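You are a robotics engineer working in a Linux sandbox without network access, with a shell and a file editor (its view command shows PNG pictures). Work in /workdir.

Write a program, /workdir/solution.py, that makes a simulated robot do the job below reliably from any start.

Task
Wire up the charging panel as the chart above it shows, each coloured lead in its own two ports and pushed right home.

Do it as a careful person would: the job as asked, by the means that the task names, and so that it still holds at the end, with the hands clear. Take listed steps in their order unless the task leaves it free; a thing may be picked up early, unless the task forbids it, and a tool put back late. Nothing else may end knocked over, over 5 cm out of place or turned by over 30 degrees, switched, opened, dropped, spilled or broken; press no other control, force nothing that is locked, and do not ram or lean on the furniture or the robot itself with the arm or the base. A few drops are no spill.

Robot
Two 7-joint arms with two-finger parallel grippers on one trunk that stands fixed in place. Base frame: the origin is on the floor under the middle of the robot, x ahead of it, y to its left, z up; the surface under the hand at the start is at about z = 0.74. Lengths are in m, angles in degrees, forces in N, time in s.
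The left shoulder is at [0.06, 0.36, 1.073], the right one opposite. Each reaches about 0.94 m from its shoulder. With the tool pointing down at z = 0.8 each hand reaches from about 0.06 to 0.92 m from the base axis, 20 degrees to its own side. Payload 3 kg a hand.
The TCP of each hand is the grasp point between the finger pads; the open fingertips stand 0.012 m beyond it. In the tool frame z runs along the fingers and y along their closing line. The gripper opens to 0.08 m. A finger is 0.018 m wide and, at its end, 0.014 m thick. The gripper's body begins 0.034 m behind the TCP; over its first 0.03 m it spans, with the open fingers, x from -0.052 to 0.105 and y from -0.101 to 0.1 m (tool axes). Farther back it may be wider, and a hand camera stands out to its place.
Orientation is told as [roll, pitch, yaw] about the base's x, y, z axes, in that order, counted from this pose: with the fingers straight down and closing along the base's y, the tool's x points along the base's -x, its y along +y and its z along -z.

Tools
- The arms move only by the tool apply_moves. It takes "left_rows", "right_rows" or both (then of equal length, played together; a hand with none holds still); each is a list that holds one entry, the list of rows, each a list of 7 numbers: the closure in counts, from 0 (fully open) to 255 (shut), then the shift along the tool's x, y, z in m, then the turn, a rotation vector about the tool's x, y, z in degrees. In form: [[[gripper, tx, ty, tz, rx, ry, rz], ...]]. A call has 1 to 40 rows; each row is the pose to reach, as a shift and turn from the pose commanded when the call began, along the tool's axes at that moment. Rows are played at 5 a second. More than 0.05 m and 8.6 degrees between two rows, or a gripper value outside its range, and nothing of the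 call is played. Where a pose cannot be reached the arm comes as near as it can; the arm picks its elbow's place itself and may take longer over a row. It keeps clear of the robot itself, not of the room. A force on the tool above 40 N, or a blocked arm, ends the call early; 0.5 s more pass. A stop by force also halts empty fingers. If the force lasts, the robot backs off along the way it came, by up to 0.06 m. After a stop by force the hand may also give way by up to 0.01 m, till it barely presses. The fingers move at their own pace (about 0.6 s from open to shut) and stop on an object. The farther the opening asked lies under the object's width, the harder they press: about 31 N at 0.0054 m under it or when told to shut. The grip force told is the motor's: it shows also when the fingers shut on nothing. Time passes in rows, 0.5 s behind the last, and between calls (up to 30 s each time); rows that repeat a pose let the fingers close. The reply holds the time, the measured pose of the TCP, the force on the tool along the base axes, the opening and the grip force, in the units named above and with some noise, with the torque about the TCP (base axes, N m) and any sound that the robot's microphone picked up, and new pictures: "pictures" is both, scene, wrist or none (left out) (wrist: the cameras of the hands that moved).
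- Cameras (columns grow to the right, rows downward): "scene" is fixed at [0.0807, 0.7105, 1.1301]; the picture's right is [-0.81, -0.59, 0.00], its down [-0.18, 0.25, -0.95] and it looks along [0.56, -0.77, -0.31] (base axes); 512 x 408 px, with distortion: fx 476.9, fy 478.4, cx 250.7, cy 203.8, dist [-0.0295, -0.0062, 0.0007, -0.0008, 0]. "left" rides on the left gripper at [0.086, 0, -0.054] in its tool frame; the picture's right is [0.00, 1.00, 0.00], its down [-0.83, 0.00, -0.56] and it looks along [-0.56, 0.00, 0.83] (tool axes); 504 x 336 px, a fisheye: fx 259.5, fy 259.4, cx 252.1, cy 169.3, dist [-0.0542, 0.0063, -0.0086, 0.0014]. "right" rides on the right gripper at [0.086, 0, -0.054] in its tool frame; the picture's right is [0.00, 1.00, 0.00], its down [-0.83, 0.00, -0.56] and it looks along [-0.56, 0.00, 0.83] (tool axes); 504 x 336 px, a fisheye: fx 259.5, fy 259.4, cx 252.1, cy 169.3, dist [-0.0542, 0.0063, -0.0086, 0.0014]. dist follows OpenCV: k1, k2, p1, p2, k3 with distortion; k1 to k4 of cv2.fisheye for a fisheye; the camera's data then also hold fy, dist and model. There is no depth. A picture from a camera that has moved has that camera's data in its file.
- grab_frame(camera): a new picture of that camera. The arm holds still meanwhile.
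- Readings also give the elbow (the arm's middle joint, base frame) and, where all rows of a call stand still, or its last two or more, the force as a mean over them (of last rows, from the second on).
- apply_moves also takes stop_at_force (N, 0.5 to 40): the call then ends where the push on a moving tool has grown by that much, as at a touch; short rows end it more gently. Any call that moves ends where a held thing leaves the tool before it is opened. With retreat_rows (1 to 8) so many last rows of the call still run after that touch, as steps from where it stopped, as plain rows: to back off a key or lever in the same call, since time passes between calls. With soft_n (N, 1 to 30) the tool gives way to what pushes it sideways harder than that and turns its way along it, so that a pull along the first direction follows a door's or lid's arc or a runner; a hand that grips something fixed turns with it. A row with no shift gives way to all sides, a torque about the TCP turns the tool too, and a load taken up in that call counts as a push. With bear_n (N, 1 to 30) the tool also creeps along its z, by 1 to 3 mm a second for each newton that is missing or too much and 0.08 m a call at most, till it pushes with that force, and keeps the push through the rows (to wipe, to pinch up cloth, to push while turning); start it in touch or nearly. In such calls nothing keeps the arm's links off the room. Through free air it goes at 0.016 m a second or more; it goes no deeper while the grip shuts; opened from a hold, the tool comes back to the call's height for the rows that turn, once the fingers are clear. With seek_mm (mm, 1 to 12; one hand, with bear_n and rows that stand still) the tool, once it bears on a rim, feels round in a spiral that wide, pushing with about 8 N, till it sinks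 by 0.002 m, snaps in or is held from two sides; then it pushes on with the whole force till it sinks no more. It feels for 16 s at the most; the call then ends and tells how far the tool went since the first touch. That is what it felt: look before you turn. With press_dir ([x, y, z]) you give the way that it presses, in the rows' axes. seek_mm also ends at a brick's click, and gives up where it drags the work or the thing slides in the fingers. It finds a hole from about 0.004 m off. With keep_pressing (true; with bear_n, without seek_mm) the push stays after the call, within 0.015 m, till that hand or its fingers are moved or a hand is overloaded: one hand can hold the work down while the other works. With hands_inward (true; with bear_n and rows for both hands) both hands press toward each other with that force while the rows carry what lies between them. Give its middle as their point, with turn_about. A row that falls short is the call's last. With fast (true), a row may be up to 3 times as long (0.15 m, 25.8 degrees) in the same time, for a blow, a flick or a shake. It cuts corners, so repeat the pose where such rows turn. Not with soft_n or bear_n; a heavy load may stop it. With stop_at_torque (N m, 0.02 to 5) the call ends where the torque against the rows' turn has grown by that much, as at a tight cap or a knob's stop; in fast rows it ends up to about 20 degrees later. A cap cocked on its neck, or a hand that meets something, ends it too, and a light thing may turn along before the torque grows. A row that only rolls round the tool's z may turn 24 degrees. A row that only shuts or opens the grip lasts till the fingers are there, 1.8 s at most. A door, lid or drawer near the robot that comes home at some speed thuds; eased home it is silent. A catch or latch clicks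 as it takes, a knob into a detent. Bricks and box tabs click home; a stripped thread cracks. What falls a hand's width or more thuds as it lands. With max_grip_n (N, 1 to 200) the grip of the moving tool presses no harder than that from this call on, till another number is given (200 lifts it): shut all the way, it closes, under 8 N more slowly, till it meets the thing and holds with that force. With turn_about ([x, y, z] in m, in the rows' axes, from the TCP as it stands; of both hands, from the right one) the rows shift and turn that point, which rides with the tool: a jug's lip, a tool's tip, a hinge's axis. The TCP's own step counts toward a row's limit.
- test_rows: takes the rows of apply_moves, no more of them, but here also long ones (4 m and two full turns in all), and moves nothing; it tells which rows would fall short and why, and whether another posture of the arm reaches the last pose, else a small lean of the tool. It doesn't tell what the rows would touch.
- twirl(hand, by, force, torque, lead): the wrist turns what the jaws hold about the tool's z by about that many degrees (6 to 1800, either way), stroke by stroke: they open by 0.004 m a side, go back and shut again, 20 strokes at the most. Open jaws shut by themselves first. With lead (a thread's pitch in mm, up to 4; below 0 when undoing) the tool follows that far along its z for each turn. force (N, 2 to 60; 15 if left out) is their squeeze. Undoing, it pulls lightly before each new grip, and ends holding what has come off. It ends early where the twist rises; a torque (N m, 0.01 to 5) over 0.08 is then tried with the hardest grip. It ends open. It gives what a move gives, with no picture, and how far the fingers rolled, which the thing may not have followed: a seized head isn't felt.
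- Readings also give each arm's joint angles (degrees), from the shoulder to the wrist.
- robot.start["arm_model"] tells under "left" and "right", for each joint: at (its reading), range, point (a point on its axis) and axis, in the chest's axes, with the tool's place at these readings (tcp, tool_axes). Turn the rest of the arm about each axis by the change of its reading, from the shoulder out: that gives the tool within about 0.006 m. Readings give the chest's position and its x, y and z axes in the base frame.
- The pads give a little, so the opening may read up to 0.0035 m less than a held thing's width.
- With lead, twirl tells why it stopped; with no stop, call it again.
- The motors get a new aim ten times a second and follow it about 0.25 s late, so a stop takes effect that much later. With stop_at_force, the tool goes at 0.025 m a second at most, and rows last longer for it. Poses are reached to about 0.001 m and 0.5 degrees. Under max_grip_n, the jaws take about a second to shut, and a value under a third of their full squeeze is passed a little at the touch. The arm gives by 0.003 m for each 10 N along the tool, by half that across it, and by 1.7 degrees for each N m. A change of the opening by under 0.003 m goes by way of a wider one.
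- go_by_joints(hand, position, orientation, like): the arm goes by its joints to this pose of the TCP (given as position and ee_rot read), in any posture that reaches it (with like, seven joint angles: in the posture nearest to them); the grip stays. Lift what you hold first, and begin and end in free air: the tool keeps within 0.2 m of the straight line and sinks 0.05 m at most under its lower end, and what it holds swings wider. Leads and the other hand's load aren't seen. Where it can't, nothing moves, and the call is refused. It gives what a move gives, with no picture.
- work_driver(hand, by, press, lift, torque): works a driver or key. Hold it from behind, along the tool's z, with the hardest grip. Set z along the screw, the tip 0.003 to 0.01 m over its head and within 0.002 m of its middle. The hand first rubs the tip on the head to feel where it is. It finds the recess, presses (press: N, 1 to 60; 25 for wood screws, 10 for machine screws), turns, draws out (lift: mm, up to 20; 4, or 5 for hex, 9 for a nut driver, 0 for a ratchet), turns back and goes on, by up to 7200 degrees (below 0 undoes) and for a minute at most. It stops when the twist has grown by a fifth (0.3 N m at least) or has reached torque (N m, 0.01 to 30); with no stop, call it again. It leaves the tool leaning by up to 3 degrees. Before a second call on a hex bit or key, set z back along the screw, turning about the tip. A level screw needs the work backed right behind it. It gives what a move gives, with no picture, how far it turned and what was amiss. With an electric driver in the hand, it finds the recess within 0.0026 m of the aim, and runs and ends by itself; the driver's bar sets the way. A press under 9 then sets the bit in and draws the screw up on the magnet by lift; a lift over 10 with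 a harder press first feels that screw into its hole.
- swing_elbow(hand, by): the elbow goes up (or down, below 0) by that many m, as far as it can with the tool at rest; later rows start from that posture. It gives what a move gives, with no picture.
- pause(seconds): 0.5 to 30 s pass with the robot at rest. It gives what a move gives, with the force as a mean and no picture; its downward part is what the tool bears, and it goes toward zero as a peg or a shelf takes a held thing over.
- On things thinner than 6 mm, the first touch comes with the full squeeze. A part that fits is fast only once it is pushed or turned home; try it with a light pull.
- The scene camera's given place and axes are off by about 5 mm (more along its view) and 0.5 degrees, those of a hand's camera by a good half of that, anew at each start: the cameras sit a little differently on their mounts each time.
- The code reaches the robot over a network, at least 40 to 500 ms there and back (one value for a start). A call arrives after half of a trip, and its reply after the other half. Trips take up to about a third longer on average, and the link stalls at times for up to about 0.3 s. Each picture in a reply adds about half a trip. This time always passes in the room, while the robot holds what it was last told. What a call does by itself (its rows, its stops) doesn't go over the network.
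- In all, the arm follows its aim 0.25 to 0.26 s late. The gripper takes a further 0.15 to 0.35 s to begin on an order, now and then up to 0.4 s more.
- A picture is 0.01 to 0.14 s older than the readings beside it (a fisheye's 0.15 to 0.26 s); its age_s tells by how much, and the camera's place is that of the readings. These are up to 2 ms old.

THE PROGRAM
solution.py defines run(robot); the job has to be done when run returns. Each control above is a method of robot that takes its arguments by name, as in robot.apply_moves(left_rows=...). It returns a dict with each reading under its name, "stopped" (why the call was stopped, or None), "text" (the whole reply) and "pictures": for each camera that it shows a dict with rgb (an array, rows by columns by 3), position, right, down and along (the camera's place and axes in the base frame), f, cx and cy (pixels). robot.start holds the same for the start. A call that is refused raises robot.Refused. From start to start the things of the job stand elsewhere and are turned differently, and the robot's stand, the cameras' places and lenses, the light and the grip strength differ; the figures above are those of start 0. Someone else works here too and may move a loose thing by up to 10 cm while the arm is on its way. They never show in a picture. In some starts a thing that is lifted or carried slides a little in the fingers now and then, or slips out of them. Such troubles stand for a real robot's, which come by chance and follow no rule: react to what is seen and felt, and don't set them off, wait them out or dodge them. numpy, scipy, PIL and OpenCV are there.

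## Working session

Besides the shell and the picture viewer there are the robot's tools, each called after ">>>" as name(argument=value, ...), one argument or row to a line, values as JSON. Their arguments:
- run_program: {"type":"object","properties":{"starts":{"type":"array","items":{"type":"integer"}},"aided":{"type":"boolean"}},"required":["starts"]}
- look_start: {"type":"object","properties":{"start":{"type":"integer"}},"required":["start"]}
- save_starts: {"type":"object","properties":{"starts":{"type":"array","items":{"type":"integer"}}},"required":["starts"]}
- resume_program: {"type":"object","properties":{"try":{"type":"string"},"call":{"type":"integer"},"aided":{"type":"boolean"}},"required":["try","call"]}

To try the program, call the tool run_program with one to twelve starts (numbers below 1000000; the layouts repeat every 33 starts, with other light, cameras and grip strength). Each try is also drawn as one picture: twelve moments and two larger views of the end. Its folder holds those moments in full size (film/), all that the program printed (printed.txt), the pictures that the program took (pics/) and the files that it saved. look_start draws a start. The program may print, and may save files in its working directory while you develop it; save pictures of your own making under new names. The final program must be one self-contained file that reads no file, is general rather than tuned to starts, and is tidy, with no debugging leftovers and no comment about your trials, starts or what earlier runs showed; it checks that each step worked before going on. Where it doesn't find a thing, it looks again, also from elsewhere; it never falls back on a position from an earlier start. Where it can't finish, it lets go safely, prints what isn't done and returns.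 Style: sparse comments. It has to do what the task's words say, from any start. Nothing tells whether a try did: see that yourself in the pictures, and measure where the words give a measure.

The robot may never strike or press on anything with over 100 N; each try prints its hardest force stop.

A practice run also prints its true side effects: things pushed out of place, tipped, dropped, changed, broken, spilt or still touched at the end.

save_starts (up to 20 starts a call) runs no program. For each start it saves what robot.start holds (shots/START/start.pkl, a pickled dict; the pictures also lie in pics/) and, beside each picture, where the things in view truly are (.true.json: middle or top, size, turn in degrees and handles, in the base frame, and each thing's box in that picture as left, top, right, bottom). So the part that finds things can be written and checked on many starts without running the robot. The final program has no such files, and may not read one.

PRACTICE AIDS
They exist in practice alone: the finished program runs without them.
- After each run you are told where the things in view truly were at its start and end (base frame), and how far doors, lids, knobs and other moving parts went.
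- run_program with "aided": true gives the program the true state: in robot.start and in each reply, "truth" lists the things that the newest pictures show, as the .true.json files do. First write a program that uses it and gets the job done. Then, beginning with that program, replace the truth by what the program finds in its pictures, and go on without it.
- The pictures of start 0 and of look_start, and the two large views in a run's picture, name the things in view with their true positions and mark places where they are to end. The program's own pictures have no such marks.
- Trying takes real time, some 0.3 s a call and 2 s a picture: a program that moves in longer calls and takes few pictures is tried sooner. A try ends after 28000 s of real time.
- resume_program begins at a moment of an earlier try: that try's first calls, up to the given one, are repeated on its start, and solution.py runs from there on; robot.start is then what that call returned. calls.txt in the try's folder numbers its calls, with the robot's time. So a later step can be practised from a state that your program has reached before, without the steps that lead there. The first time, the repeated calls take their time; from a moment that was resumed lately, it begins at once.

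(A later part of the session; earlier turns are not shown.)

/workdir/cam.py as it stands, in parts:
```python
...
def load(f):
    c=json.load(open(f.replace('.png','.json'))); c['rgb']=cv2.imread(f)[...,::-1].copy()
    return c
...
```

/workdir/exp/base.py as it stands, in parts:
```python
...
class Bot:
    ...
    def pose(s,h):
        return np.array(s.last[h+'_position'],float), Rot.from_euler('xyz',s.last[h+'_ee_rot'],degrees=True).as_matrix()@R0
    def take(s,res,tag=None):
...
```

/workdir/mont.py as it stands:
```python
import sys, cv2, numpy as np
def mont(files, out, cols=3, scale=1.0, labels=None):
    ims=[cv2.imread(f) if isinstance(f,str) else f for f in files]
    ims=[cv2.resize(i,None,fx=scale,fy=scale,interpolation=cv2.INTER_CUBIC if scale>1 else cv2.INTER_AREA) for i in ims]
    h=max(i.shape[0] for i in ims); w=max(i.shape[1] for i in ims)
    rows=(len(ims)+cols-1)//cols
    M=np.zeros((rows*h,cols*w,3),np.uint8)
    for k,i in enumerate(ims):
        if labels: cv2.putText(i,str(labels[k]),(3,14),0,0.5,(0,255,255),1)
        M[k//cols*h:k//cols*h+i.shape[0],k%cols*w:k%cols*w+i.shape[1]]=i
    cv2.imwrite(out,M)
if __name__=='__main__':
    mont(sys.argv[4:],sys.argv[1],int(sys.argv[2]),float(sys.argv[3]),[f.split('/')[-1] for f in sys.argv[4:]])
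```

>>> run_program(
  starts=[0,4,1,10],
  aided=true,
)

```text
start 0: the program ran to its end; ended at 105 s after 42 calls; force stops 1, the hardest at 40 N; side effects: none; picture: runs/007_start0/film.png
truly, at the start (base frame, m): red patch lead middle [0.574, 0.032, 0.743]; red banana plug middle [0.681, 0.039, 0.747], turned 69.0 degrees; red banana plug middle [0.659, -0.044, 0.747], turned 70.0 degrees; yellow patch lead middle [0.514, 0.363, 0.743]; yellow banana plug middle [0.68, 0.36, 0.747], turned 61.0 degrees; yellow banana plug middle [0.605, 0.224, 0.747], turned 61.0 degrees; blue patch lead middle [0.544, 0.119, 0.745]; blue banana plug middle [0.644, 0.163, 0.747], turned 90.0 degrees; blue banana plug middle [0.65, 0.074, 0.747], turned 86.0 degrees; black patch lead middle [0.49, -0.218, 0.743]; black banana plug middle [0.605, -0.098, 0.747], turned 108.0 degrees; black banana plug middle [0.653, -0.246, 0.747], turned 108.0 degrees; wire guard middle [0.61, 0.54, 0.783], turned 90.0 degrees; swivel hook middle [0.505, 0.545, 0.767], turned -90.0 degrees; wet cell middle [0.55, -0.402, 0.792], turned -94.0 degrees; wet cell middle [0.655, -0.402, 0.792], turned -88.0 degrees
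truly, at the end (base frame, m): red patch lead middle [0.621, 0.219, 0.761]; red banana plug middle [0.739, 0.303, 0.786], turned 91.0 degrees; red banana plug middle [0.626, 0.056, 0.748], turned 10.0 degrees; yellow patch lead middle [0.514, 0.363, 0.743]; yellow banana plug middle [0.68, 0.36, 0.747], turned 61.0 degrees; yellow banana plug middle [0.605, 0.224, 0.748], turned 61.0 degrees; blue patch lead middle [0.543, 0.123, 0.743]; blue banana plug middle [0.644, 0.163, 0.748], turned 89.0 degrees; blue banana plug middle [0.647, 0.091, 0.747], turned 94.0 degrees; black patch lead middle [0.49, -0.218, 0.743]; black banana plug middle [0.605, -0.098, 0.747], turned 108.0 degrees; black banana plug middle [0.653, -0.246, 0.747], turned 108.0 degrees; wet cell middle [0.55, -0.402, 0.792], turned -94.0 degrees; wet cell middle [0.55, -0.487, 0.792], turned -87.0 degrees; wet cell middle [0.655, -0.402, 0.792], turned -88.0 degrees; wet cell middle [0.655, -0.487, 0.792], turned 86.0 degrees
red ['uch: [0.0141, -0.0008, 0.0041]'] [-0.0334 -0.001   0.0109]
blue ['ouch: [0.0006, -0.0021, 0.007]'] [-0.0239 -0.0034  0.0141]

start 4: the program ran to its end; ended at 96 s after 42 calls; force stops 0; side effects: none; picture: runs/007_start4/film.png
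truly, at the start (base frame, m): red patch lead middle [0.635, -0.104, 0.743]; red banana plug middle [0.733, -0.053, 0.747], turned 97.0 degrees; red banana plug middle [0.742, -0.132, 0.747], turned 97.0 degrees; yellow patch lead middle [0.585, 0.188, 0.743]; yellow banana plug middle [0.731, 0.265, 0.747], turned 90.0 degrees; yellow banana plug middle [0.73, 0.109, 0.747], turned 90.0 degrees; blue patch lead middle [0.642, 0.042, 0.743]; blue banana plug middle [0.748, 0.073, 0.747], turned 85.0 degrees; blue banana plug middle [0.741, -0.007, 0.747], turned 85.0 degrees; black patch lead middle [0.525, -0.281, 0.743]; black banana plug middle [0.664, -0.19, 0.747], turned 95.0 degrees; black banana plug middle [0.677, -0.345, 0.747], turned 95.0 degrees; swivel hook middle [0.555, 0.445, 0.767], turned -90.0 degrees; wire guard middle [0.66, 0.44, 0.783], turned 90.0 degrees; wet cell middle [0.6, -0.503, 0.792], turned -94.0 degrees
truly, at the end (base frame, m): red patch lead middle [0.671, 0.02, 0.756]; red banana plug middle [0.793, 0.094, 0.786], turned 90.0 degrees; red banana plug middle [0.671, -0.139, 0.748], turned 9.0 degrees; yellow patch lead middle [0.585, 0.188, 0.743]; yellow banana plug middle [0.731, 0.265, 0.747], turned 90.0 degrees; yellow banana plug middle [0.73, 0.109, 0.747], turned 90.0 degrees; blue patch lead middle [0.697, -0.064, 0.753]; blue banana plug middle [0.76, 0.075, 0.748], turned 141.0 degrees; blue banana plug middle [0.793, -0.152, 0.786], turned 90.0 degrees; black patch lead middle [0.525, -0.281, 0.743]; black banana plug middle [0.664, -0.19, 0.747], turned 95.0 degrees; black banana plug middle [0.677, -0.345, 0.747], turned 95.0 degrees; wet cell middle [0.6, -0.503, 0.792], turned -94.0 degrees; swivel hook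 middle [0.555, 0.445, 0.767], turned -90.0 degrees; bulb middle [0.56, 0.55, 0.773], turned 90.0 degrees; wire guard middle [0.66, 0.44, 0.783], turned 90.0 degrees
red ['ouch: [0.0174, 0.0002, 0.0021]', 'heard: snap'] [-0.0281 -0.0011  0.0088]
blue ['ouch: [0.0164, 0.0002, 0.0012]', 'heard: snap'] [-0.0297 -0.0006  0.0083]

start 1: the program ran to its end; ended at 99 s after 42 calls; force stops 0; side effects: none; picture: runs/007_start1/film.png
truly, at the start (base frame, m): red patch lead middle [0.588, -0.021, 0.743]; red banana plug middle [0.7, -0.027, 0.747], turned 67.0 degrees; red banana plug middle [0.664, -0.099, 0.747], turned 65.0 degrees; yellow patch lead middle [0.564, 0.206, 0.743]; yellow banana plug middle [0.682, 0.323, 0.747], turned 107.0 degrees; yellow banana plug middle [0.727, 0.174, 0.747], turned 107.0 degrees; blue patch lead middle [0.648, 0.056, 0.743]; blue banana plug middle [0.749, 0.099, 0.747], turned 90.0 degrees; blue banana plug middle [0.752, 0.019, 0.747], turned 94.0 degrees; black patch lead middle [0.58, -0.183, 0.743]; black banana plug middle [0.732, -0.118, 0.747], turned 85.0 degrees; black banana plug middle [0.718, -0.273, 0.747], turned 85.0 degrees; wet cell middle [0.6, -0.452, 0.792], turned -94.0 degrees; wet cell middle [0.705, -0.452, 0.792], turned -88.0 degrees
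truly, at the end (base frame, m): red patch lead middle [0.645, 0.204, 0.756]; red banana plug middle [0.791, 0.254, 0.786], turned 90.0 degrees; red banana plug middle [0.585, 0.055, 0.748], turned -9.0 degrees; yellow patch lead middle [0.564, 0.206, 0.743]; yellow banana plug middle [0.682, 0.323, 0.748], turned 107.0 degrees; yellow banana plug middle [0.727, 0.173, 0.748], turned 107.0 degrees; blue patch lead middle [0.657, -0.162, 0.759]; blue banana plug middle [0.654, -0.017, 0.748], turned 161.0 degrees; blue banana plug middle [0.793, -0.208, 0.786], turned 90.0 degrees; black patch lead middle [0.58, -0.184, 0.743]; black banana plug middle [0.732, -0.119, 0.748], turned 86.0 degrees; black banana plug middle [0.718, -0.273, 0.747], turned 85.0 degrees; wet cell middle [0.6, -0.452, 0.792], turned -94.0 degrees; wet cell middle [0.6, -0.537, 0.792], turned -87.0 degrees; swivel hook middle [0.555, 0.495, 0.767], turned -90.0 degrees; wire guard middle [0.66, 0.49, 0.783], turned 90.0 degrees
red ['uch: [0.0161, 0.0005, -0.0025]'] [-0.0307  0.0003  0.0088]
blue ['t touch: [0.0114, 0.0, 0.0005]', 'heard: snap'] [-0.0301  0.0002  0.0078]

start 10: the program ran to its end; ended at 107 s after 44 calls; force stops 0; side effects: none; picture: runs/007_start10/film.png
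truly, at the start (base frame, m): red patch lead middle [0.541, -0.018, 0.743]; red banana plug middle [0.615, 0.065, 0.747], turned 117.0 degrees; red banana plug middle [0.651, -0.007, 0.747], turned 117.0 degrees; yellow patch lead middle [0.53, 0.237, 0.743]; yellow banana plug middle [0.647, 0.354, 0.747], turned 107.0 degrees; yellow banana plug middle [0.693, 0.205, 0.747], turned 107.0 degrees; blue patch lead middle [0.588, 0.083, 0.743]; blue banana plug middle [0.694, 0.122, 0.747], turned 85.0 degrees; blue banana plug middle [0.687, 0.043, 0.747], turned 85.0 degrees; black patch lead middle [0.46, -0.266, 0.743]; black banana plug middle [0.571, -0.143, 0.747], turned 110.0 degrees; black banana plug middle [0.623, -0.29, 0.747], turned 110.0 degrees; wet cell middle [0.55, -0.452, 0.792], turned -94.0 degrees; wet cell middle [0.655, -0.452, 0.792], turned -88.0 degrees; wet cell middle [0.76, -0.452, 0.792], turned 94.0 degrees; wet cell middle [0.55, -0.537, 0.792], turned -87.0 degrees
truly, at the end (base frame, m): red patch lead middle [0.592, 0.271, 0.755]; red banana plug middle [0.743, 0.254, 0.786], turned 89.0 degrees; red banana plug middle [0.5, 0.163, 0.748], turned -15.0 degrees; yellow patch lead middle [0.533, 0.228, 0.743]; yellow banana plug middle [0.647, 0.354, 0.748], turned 107.0 degrees; yellow banana plug middle [0.692, 0.205, 0.748], turned 109.0 degrees; blue patch lead middle [0.631, -0.16, 0.759]; blue banana plug middle [0.707, -0.058, 0.748], turned 116.0 degrees; blue banana plug middle [0.743, -0.208, 0.786], turned 90.0 degrees; black patch lead middle [0.46, -0.267, 0.743]; black banana plug middle [0.571, -0.144, 0.748], turned 110.0 degrees; black banana plug middle [0.623, -0.29, 0.747], turned 110.0 degrees; wet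 cell middle [0.55, -0.452, 0.792], turned -94.0 degrees; wet cell middle [0.55, -0.537, 0.792], turned -87.0 degrees; wet cell middle [0.655, -0.452, 0.792], turned -88.0 degrees; wire guard middle [0.61, 0.49, 0.783], turned 90.0 degrees
red ['touch: [0.0179, 0.0021, 0.003]', 'heard: snap'] [-0.03    0.0009  0.0095]
blue ['ouch: [0.0121, 0.0003, 0.0011]', 'heard: snap'] [-0.0297  0.0002  0.0101]
```

```bash
cd /workdir; python3 - <<'E'
import pickle,glob
from mont import mont
ims=[]
for s in (0,4,1,10):
    L=pickle.load(open(f'runs/007_start{s}/log.pkl','rb'))
    for tag,r in L:
        if tag=='s':
            for c,p in r['pictures'].items(): ims.append(p['rgb'][-336:,:504,::-1].copy() if c=='scene' else p['rgb'][::-1,::-1,::-1].copy())
mont(ims[:16],'v/a.png',4,0.9); mont(ims[16:],'v/b.png',4,0.9)
E
```

```text
(no output)
```

View /workdir/v/a.png

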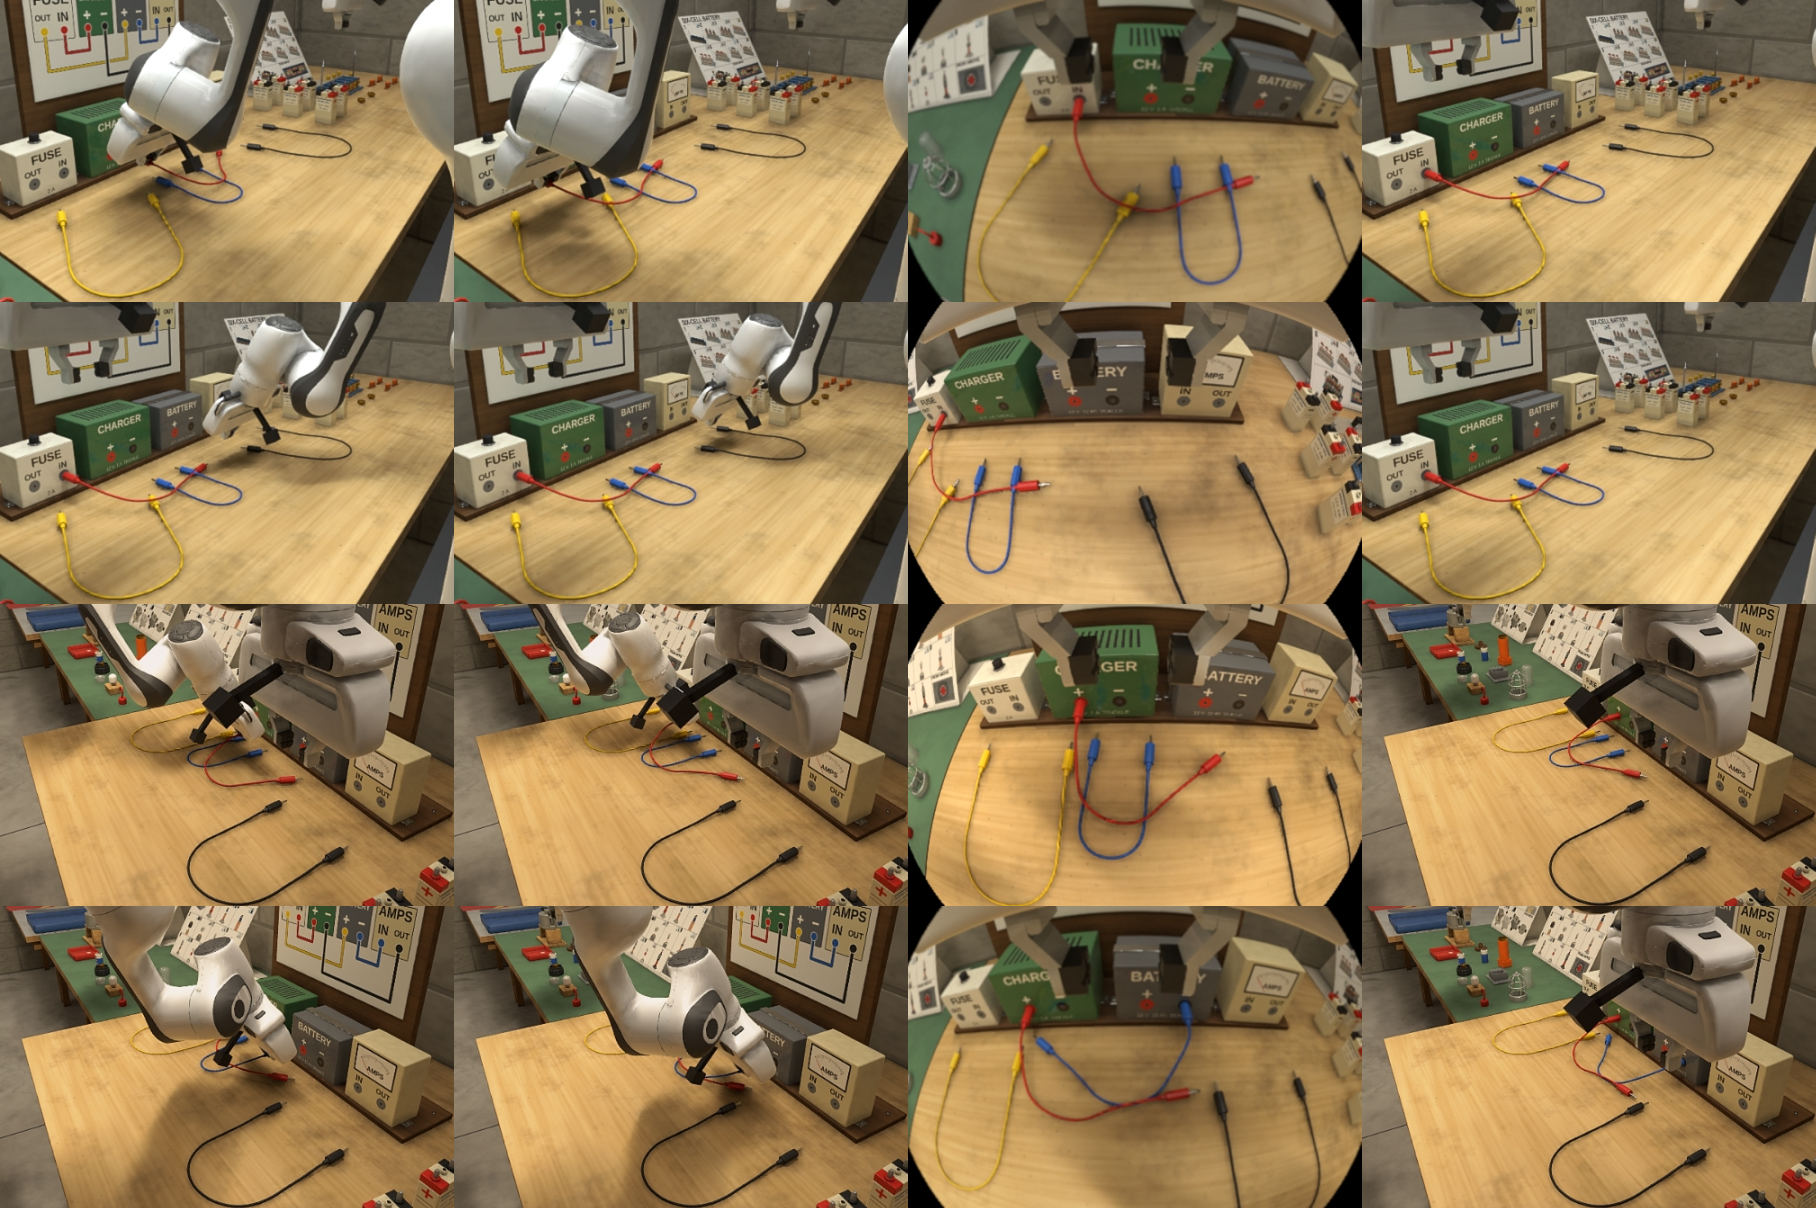

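View /workdir/v/b.png

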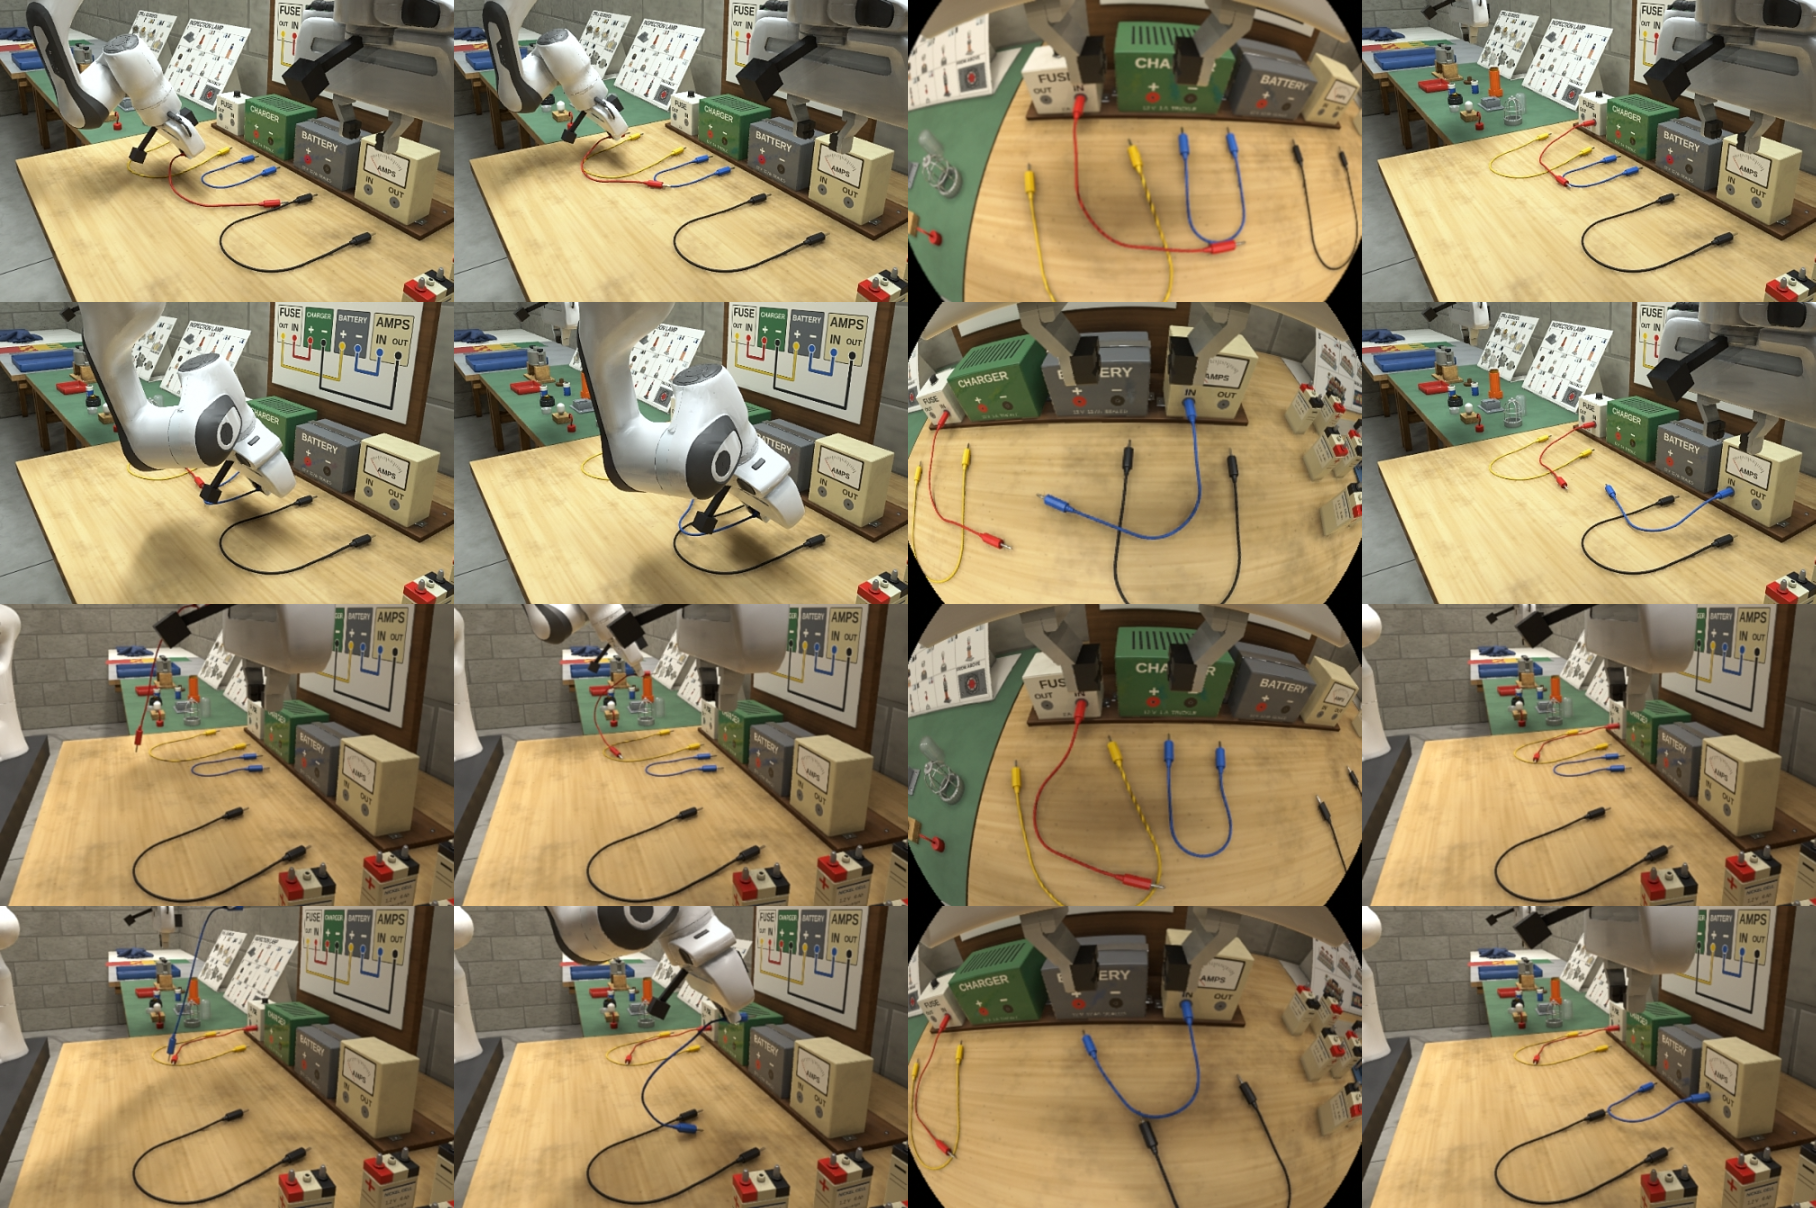

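```bash
mkdir -p /workdir/src; cd /workdir; cat > src/a_head.py <<'E'
"""Wires the charging panel as its chart shows: every lead into its two ports, pushed home."""
from collections import namedtuple

import cv2
import numpy as np
from scipy.ndimage import maximum_filter
from scipy.optimize import least_squares, minimize
from scipy.spatial.transform import Rotation

HANDS = ("left", "right")
COLOURS = ("red", "blue", "yellow", "black")
UP = np.array([0.0, 0.0, 1.0])

# The panel: its ports along the face (from the middle of the row, leftmost first) and the chart behind it.
PORT_OFFSETS = np.array([0.2888, 0.2308, 0.1222, 0.0642, -0.0658, -0.1238, -0.2308, -0.2888])
PORT_RADIUS = 0.0105
PORT_HEIGHT = 0.046
CHART_DEPTH = 0.109

# A plug, along its axis from the middle of its body.
BODY_RADIUS = 0.0075
BODY_HALF = 0.016
SLEEVE_END = -0.026
PIN_END = 0.034


def unit(degrees):
    return np.array([np.cos(np.radians(degrees)), np.sin(np.radians(degrees)), 0.0])


def wrap(degrees):
    return (degrees + 180.0) % 360.0 - 180.0


def turn(axis, degrees):
    return Rotation.from_euler(axis, degrees, degrees=True).as_matrix()


E
cat > src/b_view.py <<'E'
class View:
    """A hand camera's picture with its fisheye model, corrected by the camera's mounting error."""

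    def __init__(self, picture, hand, mount):
        self.hand = hand
        self.rgb = np.asarray(picture["rgb"], np.float32)
        self.focal = np.array([picture["f"], picture["fy"]])
        self.centre = np.array([picture["cx"], picture["cy"]])
        self.dist = np.asarray(picture["dist"], float)
        left, _, right = np.linalg.svd(np.array([picture["right"], picture["down"], picture["along"]], float))
        self.given = np.asarray(picture["position"], float), left @ right
        self.remount(mount)

    def remount(self, mount):
        position, axes = self.given
        self.position = position + axes.T @ mount[:3]
        self.axes = Rotation.from_rotvec(mount[3:]).as_matrix() @ axes

    def project(self, points):
        local = (np.asarray(points) - self.position) @ self.axes.T
        radius = np.hypot(local[..., 0], local[..., 1])
        angle = np.minimum(np.arctan2(radius, local[..., 2]), 1.3)
        sq, k = angle * angle, self.dist
        bent = angle * (1 + sq * (k[0] + sq * (k[1] + sq * (k[2] + sq * k[3]))))
        return local[..., :2] * (bent / np.maximum(radius, 1e-9))[..., None] * self.focal + self.centre

    def sees(self, pixels):
        """True inside the lens circle and clear of the hand's own fingers and body."""
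        rows, cols = self.rgb.shape[:2]
        u, v = pixels[..., 0], pixels[..., 1]
        inside = np.hypot(u - self.centre[0], v - self.centre[1]) < 0.95 * self.focal[0]
        return inside & (u > 2) & (u < cols - 3) & (v > 2) & (v < self.centre[1] + 0.24 * self.focal[1])

    def sample(self, points, image=None):
        pixels = self.project(points).astype(np.float32)
        image = self.rgb if image is None else image
        return cv2.remap(image, pixels[..., 0], pixels[..., 1], cv2.INTER_LINEAR, borderMode=cv2.BORDER_REPLICATE)


def grid(origin, across, down, cols, rows):
    """The points of a plane, laid out like a picture."""
    return origin + np.arange(cols)[None, :, None] * across + np.arange(rows)[:, None, None] * down


def disc_response(rgb, radius):
    """How much each pixel looks like the middle of an evenly coloured disc (radius in pixels)."""
    level = np.log(rgb + 8.0)
    half = int(1.5 * radius) + 1
    r = np.hypot(*np.mgrid[-half:half + 1, -half:half + 1]) / radius
    means, spread = [], 0.0
    for inner, outer in ((0.35, 0.85), (1.15, 1.45)):
        ring = np.clip(np.minimum(r - inner, outer - r) * radius + 0.5, 0, 1).astype(np.float32)
        ring /= ring.sum()
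        mean = cv2.filter2D(level, -1, ring)
        means.append(mean)
        spread = spread + np.sqrt(np.maximum(cv2.filter2D(level * level, -1, ring) - mean * mean, 0).sum(2))
    contrast = np.linalg.norm(means[0] - means[1], axis=2)
    return contrast / (contrast + spread + 0.05)


class Panel:
    """The row of ports: its middle and the heading that leads into them."""

    def __init__(self, x, y, z, heading):
        self.middle = np.array([x, y, z])
        self.heading = heading
        self.into, self.left = unit(heading), unit(heading + 90)
        self.ports = self.middle + PORT_OFFSETS[:, None] * self.left
        self.bench = z - PORT_HEIGHT

    def local(self, points):
        """(distance in front of the face, distance to the left, height over the bench)"""
        d = np.asarray(points) - self.middle
        return np.stack([-d @ self.into, d @ self.left, d[..., 2] + PORT_HEIGHT], -1)

    def world(self, out, left, height):
        return self.middle - out * self.into + left * self.left + (height - PORT_HEIGHT) * UP


def search_panel(views):
    """Sweeps upright planes through the room for the one on which the eight ports line up."""
    step, cols, rows = 0.003, 400, 44
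    shifts = np.round((PORT_OFFSETS[0] - PORT_OFFSETS) / step).astype(int)
    best = (0.0, None)
    for heading in (0, -4, 4, -8, 8, -12, 12):
        for x in np.arange(0.62, 0.93, 0.01):
            plane = grid(np.array([x, 0, 0.85]) + 0.6 * unit(heading + 90), -step * unit(heading + 90), -step * UP,
                         cols, rows)
            found = [maximum_filter(disc_response(v.sample(plane), PORT_RADIUS / step), 3) * v.sees(v.project(plane))
                     for v in views]
            found = np.mean(np.square(found), axis=0)
            score = sum(found[:, s:cols - shifts[-1] + s] for s in shifts) / len(shifts)
            row, col = np.unravel_index(score.argmax(), score.shape)
            if score[row, col] > best[0]:
                best = score[row, col], Panel(*(plane[row, col] - PORT_OFFSETS[0] * unit(heading + 90)), heading)
        if best[0] > 0.3:
            break
    return best


def sight_ports(view, panel, within):
    """(view, port, pixel) for every empty port that shows near where it is expected."""
    step, half = 0.0005, 64
    angles = np.radians(np.arange(0, 360, 10))
    circle = PORT_RADIUS * (np.cos(angles)[:, None] * panel.left + np.sin(angles)[:, None] * UP)
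    sightings = []
    for index, port in enumerate(panel.ports):
        sight = port - view.position
        if not view.sees(view.project(port + 1.3 * circle)).all() or sight @ panel.into < 0.5 * np.linalg.norm(sight):
            continue
        patch = grid(port + half * step * (panel.left + UP), -step * panel.left, -step * UP, 2 * half + 1, 2 * half + 1)
        response = disc_response(view.sample(patch), PORT_RADIUS / step)
        near = np.linalg.norm(patch - port, axis=2) < within
        peak = np.unravel_index((response * near).argmax(), response.shape)
        if response[peak] < 0.5:
            continue

        def rim(shift, start=patch[peak]):
            middle = start + 0.001 * (shift[0] * panel.left + shift[1] * UP)
            inner, outer = view.sample(middle + np.array([0.88 * circle, 1.12 * circle]))
            return -np.linalg.norm((inner - outer).mean(0))

        shift = minimize(rim, [0, 0], method="Nelder-Mead",
                         options={"initial_simplex": [[0, 0], [1, 0], [0, 1]], "xatol": 0.03, "fatol": 1e-2}).x
        sightings.append((view, index, view.project(patch[peak] + 0.001 * (shift[0] * panel.left + shift[1] * UP))))
    return sightings


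def adjust(sightings, panel, mounts):
    """Fits the panel's place and both cameras' mounting errors; returns them and the pixel errors."""
    usual = np.tile([0.003] * 3 + [0.005] * 3, 2)
    views = {view for view, _, _ in sightings}

    def errors(values):
        ports = Panel(*values[:4]).ports
        for view in views:
            view.remount(values[4:].reshape(2, 6)[HANDS.index(view.hand)])
        misses = [(view.project(ports[index]) - pixel) / 0.3 for view, index, pixel in sightings]
        return np.concatenate(misses + [values[4:] / usual])

    start = np.concatenate([panel.middle, [panel.heading], *(mounts[hand] for hand in HANDS)])
    fit = least_squares(errors, start, loss="soft_l1", x_scale=np.concatenate([[0.003] * 3, [0.5], usual]))
    misses = 0.3 * np.linalg.norm(errors(fit.x)[:-12].reshape(-1, 2), axis=1)
    return Panel(*fit.x[:4]), dict(zip(HANDS, fit.x[4:].reshape(2, 6))), misses


E
cat > t_cal.py <<'E'
import pickle,time,sys
exec(open('src/a_head.py').read()+open('src/b_view.py').read())
np.set_printoptions(precision=2,suppress=True,linewidth=150)
res={}
for s,o in ((0,(0,0)),(4,(.05,-.1)),(1,(.05,-.05)),(10,(0,-.05))):
    L=pickle.load(open(f'runs/007_start{s}/log.pkl','rb'))
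    V=[View(p,c,np.zeros(6)) for tag,r in L if tag=='cal' for c,p in r['pictures'].items()]
    t=time.time(); sc,P=search_panel(V[:2]); T=np.array([0.75+o[0],0.0727+o[1],0.786])
    print(s,'coarse %.2f'%sc,(P.middle-T)*1e3,P.heading,'%.1fs'%(time.time()-t))
    M={h:np.zeros(6) for h in HANDS}
    for vs,w in ((V[:2],0.012),(V,0.012),(V,0.004)):
        for v in V: v.remount(M[v.hand])
        S=[x for v in vs for x in sight_ports(v,P,w)]
        P,M,e=adjust(S,P,M)
        print('  n',len(S),'med %.2f max %.2f'%(np.median(e),e.max()),(P.middle-T)*1e3,'%.2f'%P.heading,M['left']*1e3,M['right']*1e3)
    out=[]
    for k in range(8):
        d=[]
        for v,i,px in S:
            if i==k:
                J=np.array([v.project(P.ports[k]+1e-3*a)-v.project(P.ports[k]) for a in (P.left,UP)]).T
                d.append(np.linalg.solve(J,px-v.project(P.ports[k])))
        out.append(np.median(d,0) if d else [0,0])
    print(np.array(out).T,'%.1fs'%(time.time()-t))
    res[s]=(list(P.middle)+[P.heading],M)
pickle.dump(res,open('v/cal7.pkl','wb'))
E
python3 t_cal.py
```

```text
0 coarse 0.43 [0.  4.5 1. ] 0 1.4s
  n 14 med 0.11 max 0.17 [ 0.67  1.66 -0.92] 0.21 [-1.43 -0.85 -1.32 -1.25  3.41  0.15] [ 1.42  0.85  1.32  1.26 -0.83  0.22]
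  n 30 med 0.13 max 0.25 [-0.26  0.73 -0.15] 0.21 [-2.76 -1.91 -2.68  2.41  2.8   0.14] [ 0.07  0.93  0.85  2.15 -2.3   1.05]
  n 30 med 0.12 max 0.22 [-0.22  0.75 -0.16] 0.21 [-2.71 -1.79 -2.69  2.05  2.92  0.24] [ 0.08  0.92  0.85  2.25 -2.36  1.09]
[[-0.06  0.16 -0.08  0.03  0.05 -0.01  0.06 -0.01]
 [ 0.04 -0.14 -0.02 -0.01  0.12  0.1  -0.02 -0.18]] 3.1s
4 coarse 0.32 [ 0.  -0.5 -2. ] 0 1.2s
  n 16 med 0.08 max 0.24 [-2.47  1.27 -1.2 ] 0.16 [ 2.41 -2.7   1.08 -2.47 -1.91 -4.41] [-2.4   2.72 -1.08  2.46 -0.79 -3.03]
  n 35 med 0.18 max 0.74 [ 0.22  1.   -1.56] 0.00 [ 1.81 -2.81  3.51  0.19 -1.9  -6.36] [-2.79  0.39  1.46  7.73 -0.33 -4.74]
  n 32 med 0.17 max 0.62 [ 0.14  1.33 -0.93] -0.03 [ 2.28 -2.63  3.13  1.42 -1.53 -6.68] [-2.34  0.69  0.99  8.67 -0.13 -4.16]
[[ 0.11  0.04 -0.16  0.07 -0.19 -0.19 -0.04  0.29]
 [-0.19 -0.06  0.04  0.15  0.05  0.05 -0.16 -0.22]] 3.2s
1 coarse 0.44 [ 0.  -2.5 -2. ] 0 1.3s
  n 16 med 0.09 max 0.19 [-0.2  -2.61 -1.1 ] -0.15 [ 1.52 -0.78  0.01 -0.94  0.95  2.04] [-1.52  0.78 -0.    0.91  1.66  5.93]
  n 31 med 0.23 max 0.40 [ 0.11  1.   -1.38] -0.04 [ 4.02 -2.27  0.52  1.37 -0.66  3.54] [ 0.23 -1.33  1.02  5.09 -1.99  5.96]
  n 31 med 0.19 max 0.37 [ 0.1   1.11 -1.26] -0.01 [ 4.03 -2.18  0.43  1.19 -0.98  3.93] [ 0.3  -1.2   0.96  5.17 -2.19  6.07]
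[[ 0.3   0.27 -0.19 -0.06 -0.09 -0.01  0.08  0.09]
 [ 0.13  0.04 -0.03  0.02 -0.05  0.   -0.05  0.05]] 2.9s
10 coarse 0.44 [0.  0.5 1. ] 0 1.1s
  n 16 med 0.07 max 0.15 [ 1.87  0.49 -3.08] 0.21 [ 1.1  -0.66  1.04 -0.45  0.07 -0.19] [-1.1   0.67 -1.04  0.46  0.18  4.15]
  n 33 med 0.16 max 0.54 [-0.45  1.05 -1.28] 0.07 [ 1.72 -0.47 -1.62  1.84  1.08 -1.38] [-1.01 -2.16 -4.14  8.36 -0.63  2.94]
  n 32 med 0.15 max 0.54 [-0.52  1.08 -1.22] 0.08 [ 1.71 -0.52 -1.69  2.06  1.02 -1.44] [-1.02 -2.16 -4.23  8.61 -0.84  3.1 ]
[[ 0.42  0.03 -0.15 -0.21  0.02 -0.    0.12  0.16]
 [-0.21 -0.04 -0.06  0.08 -0.13  0.09 -0.06 -0.09]] 2.9s
```

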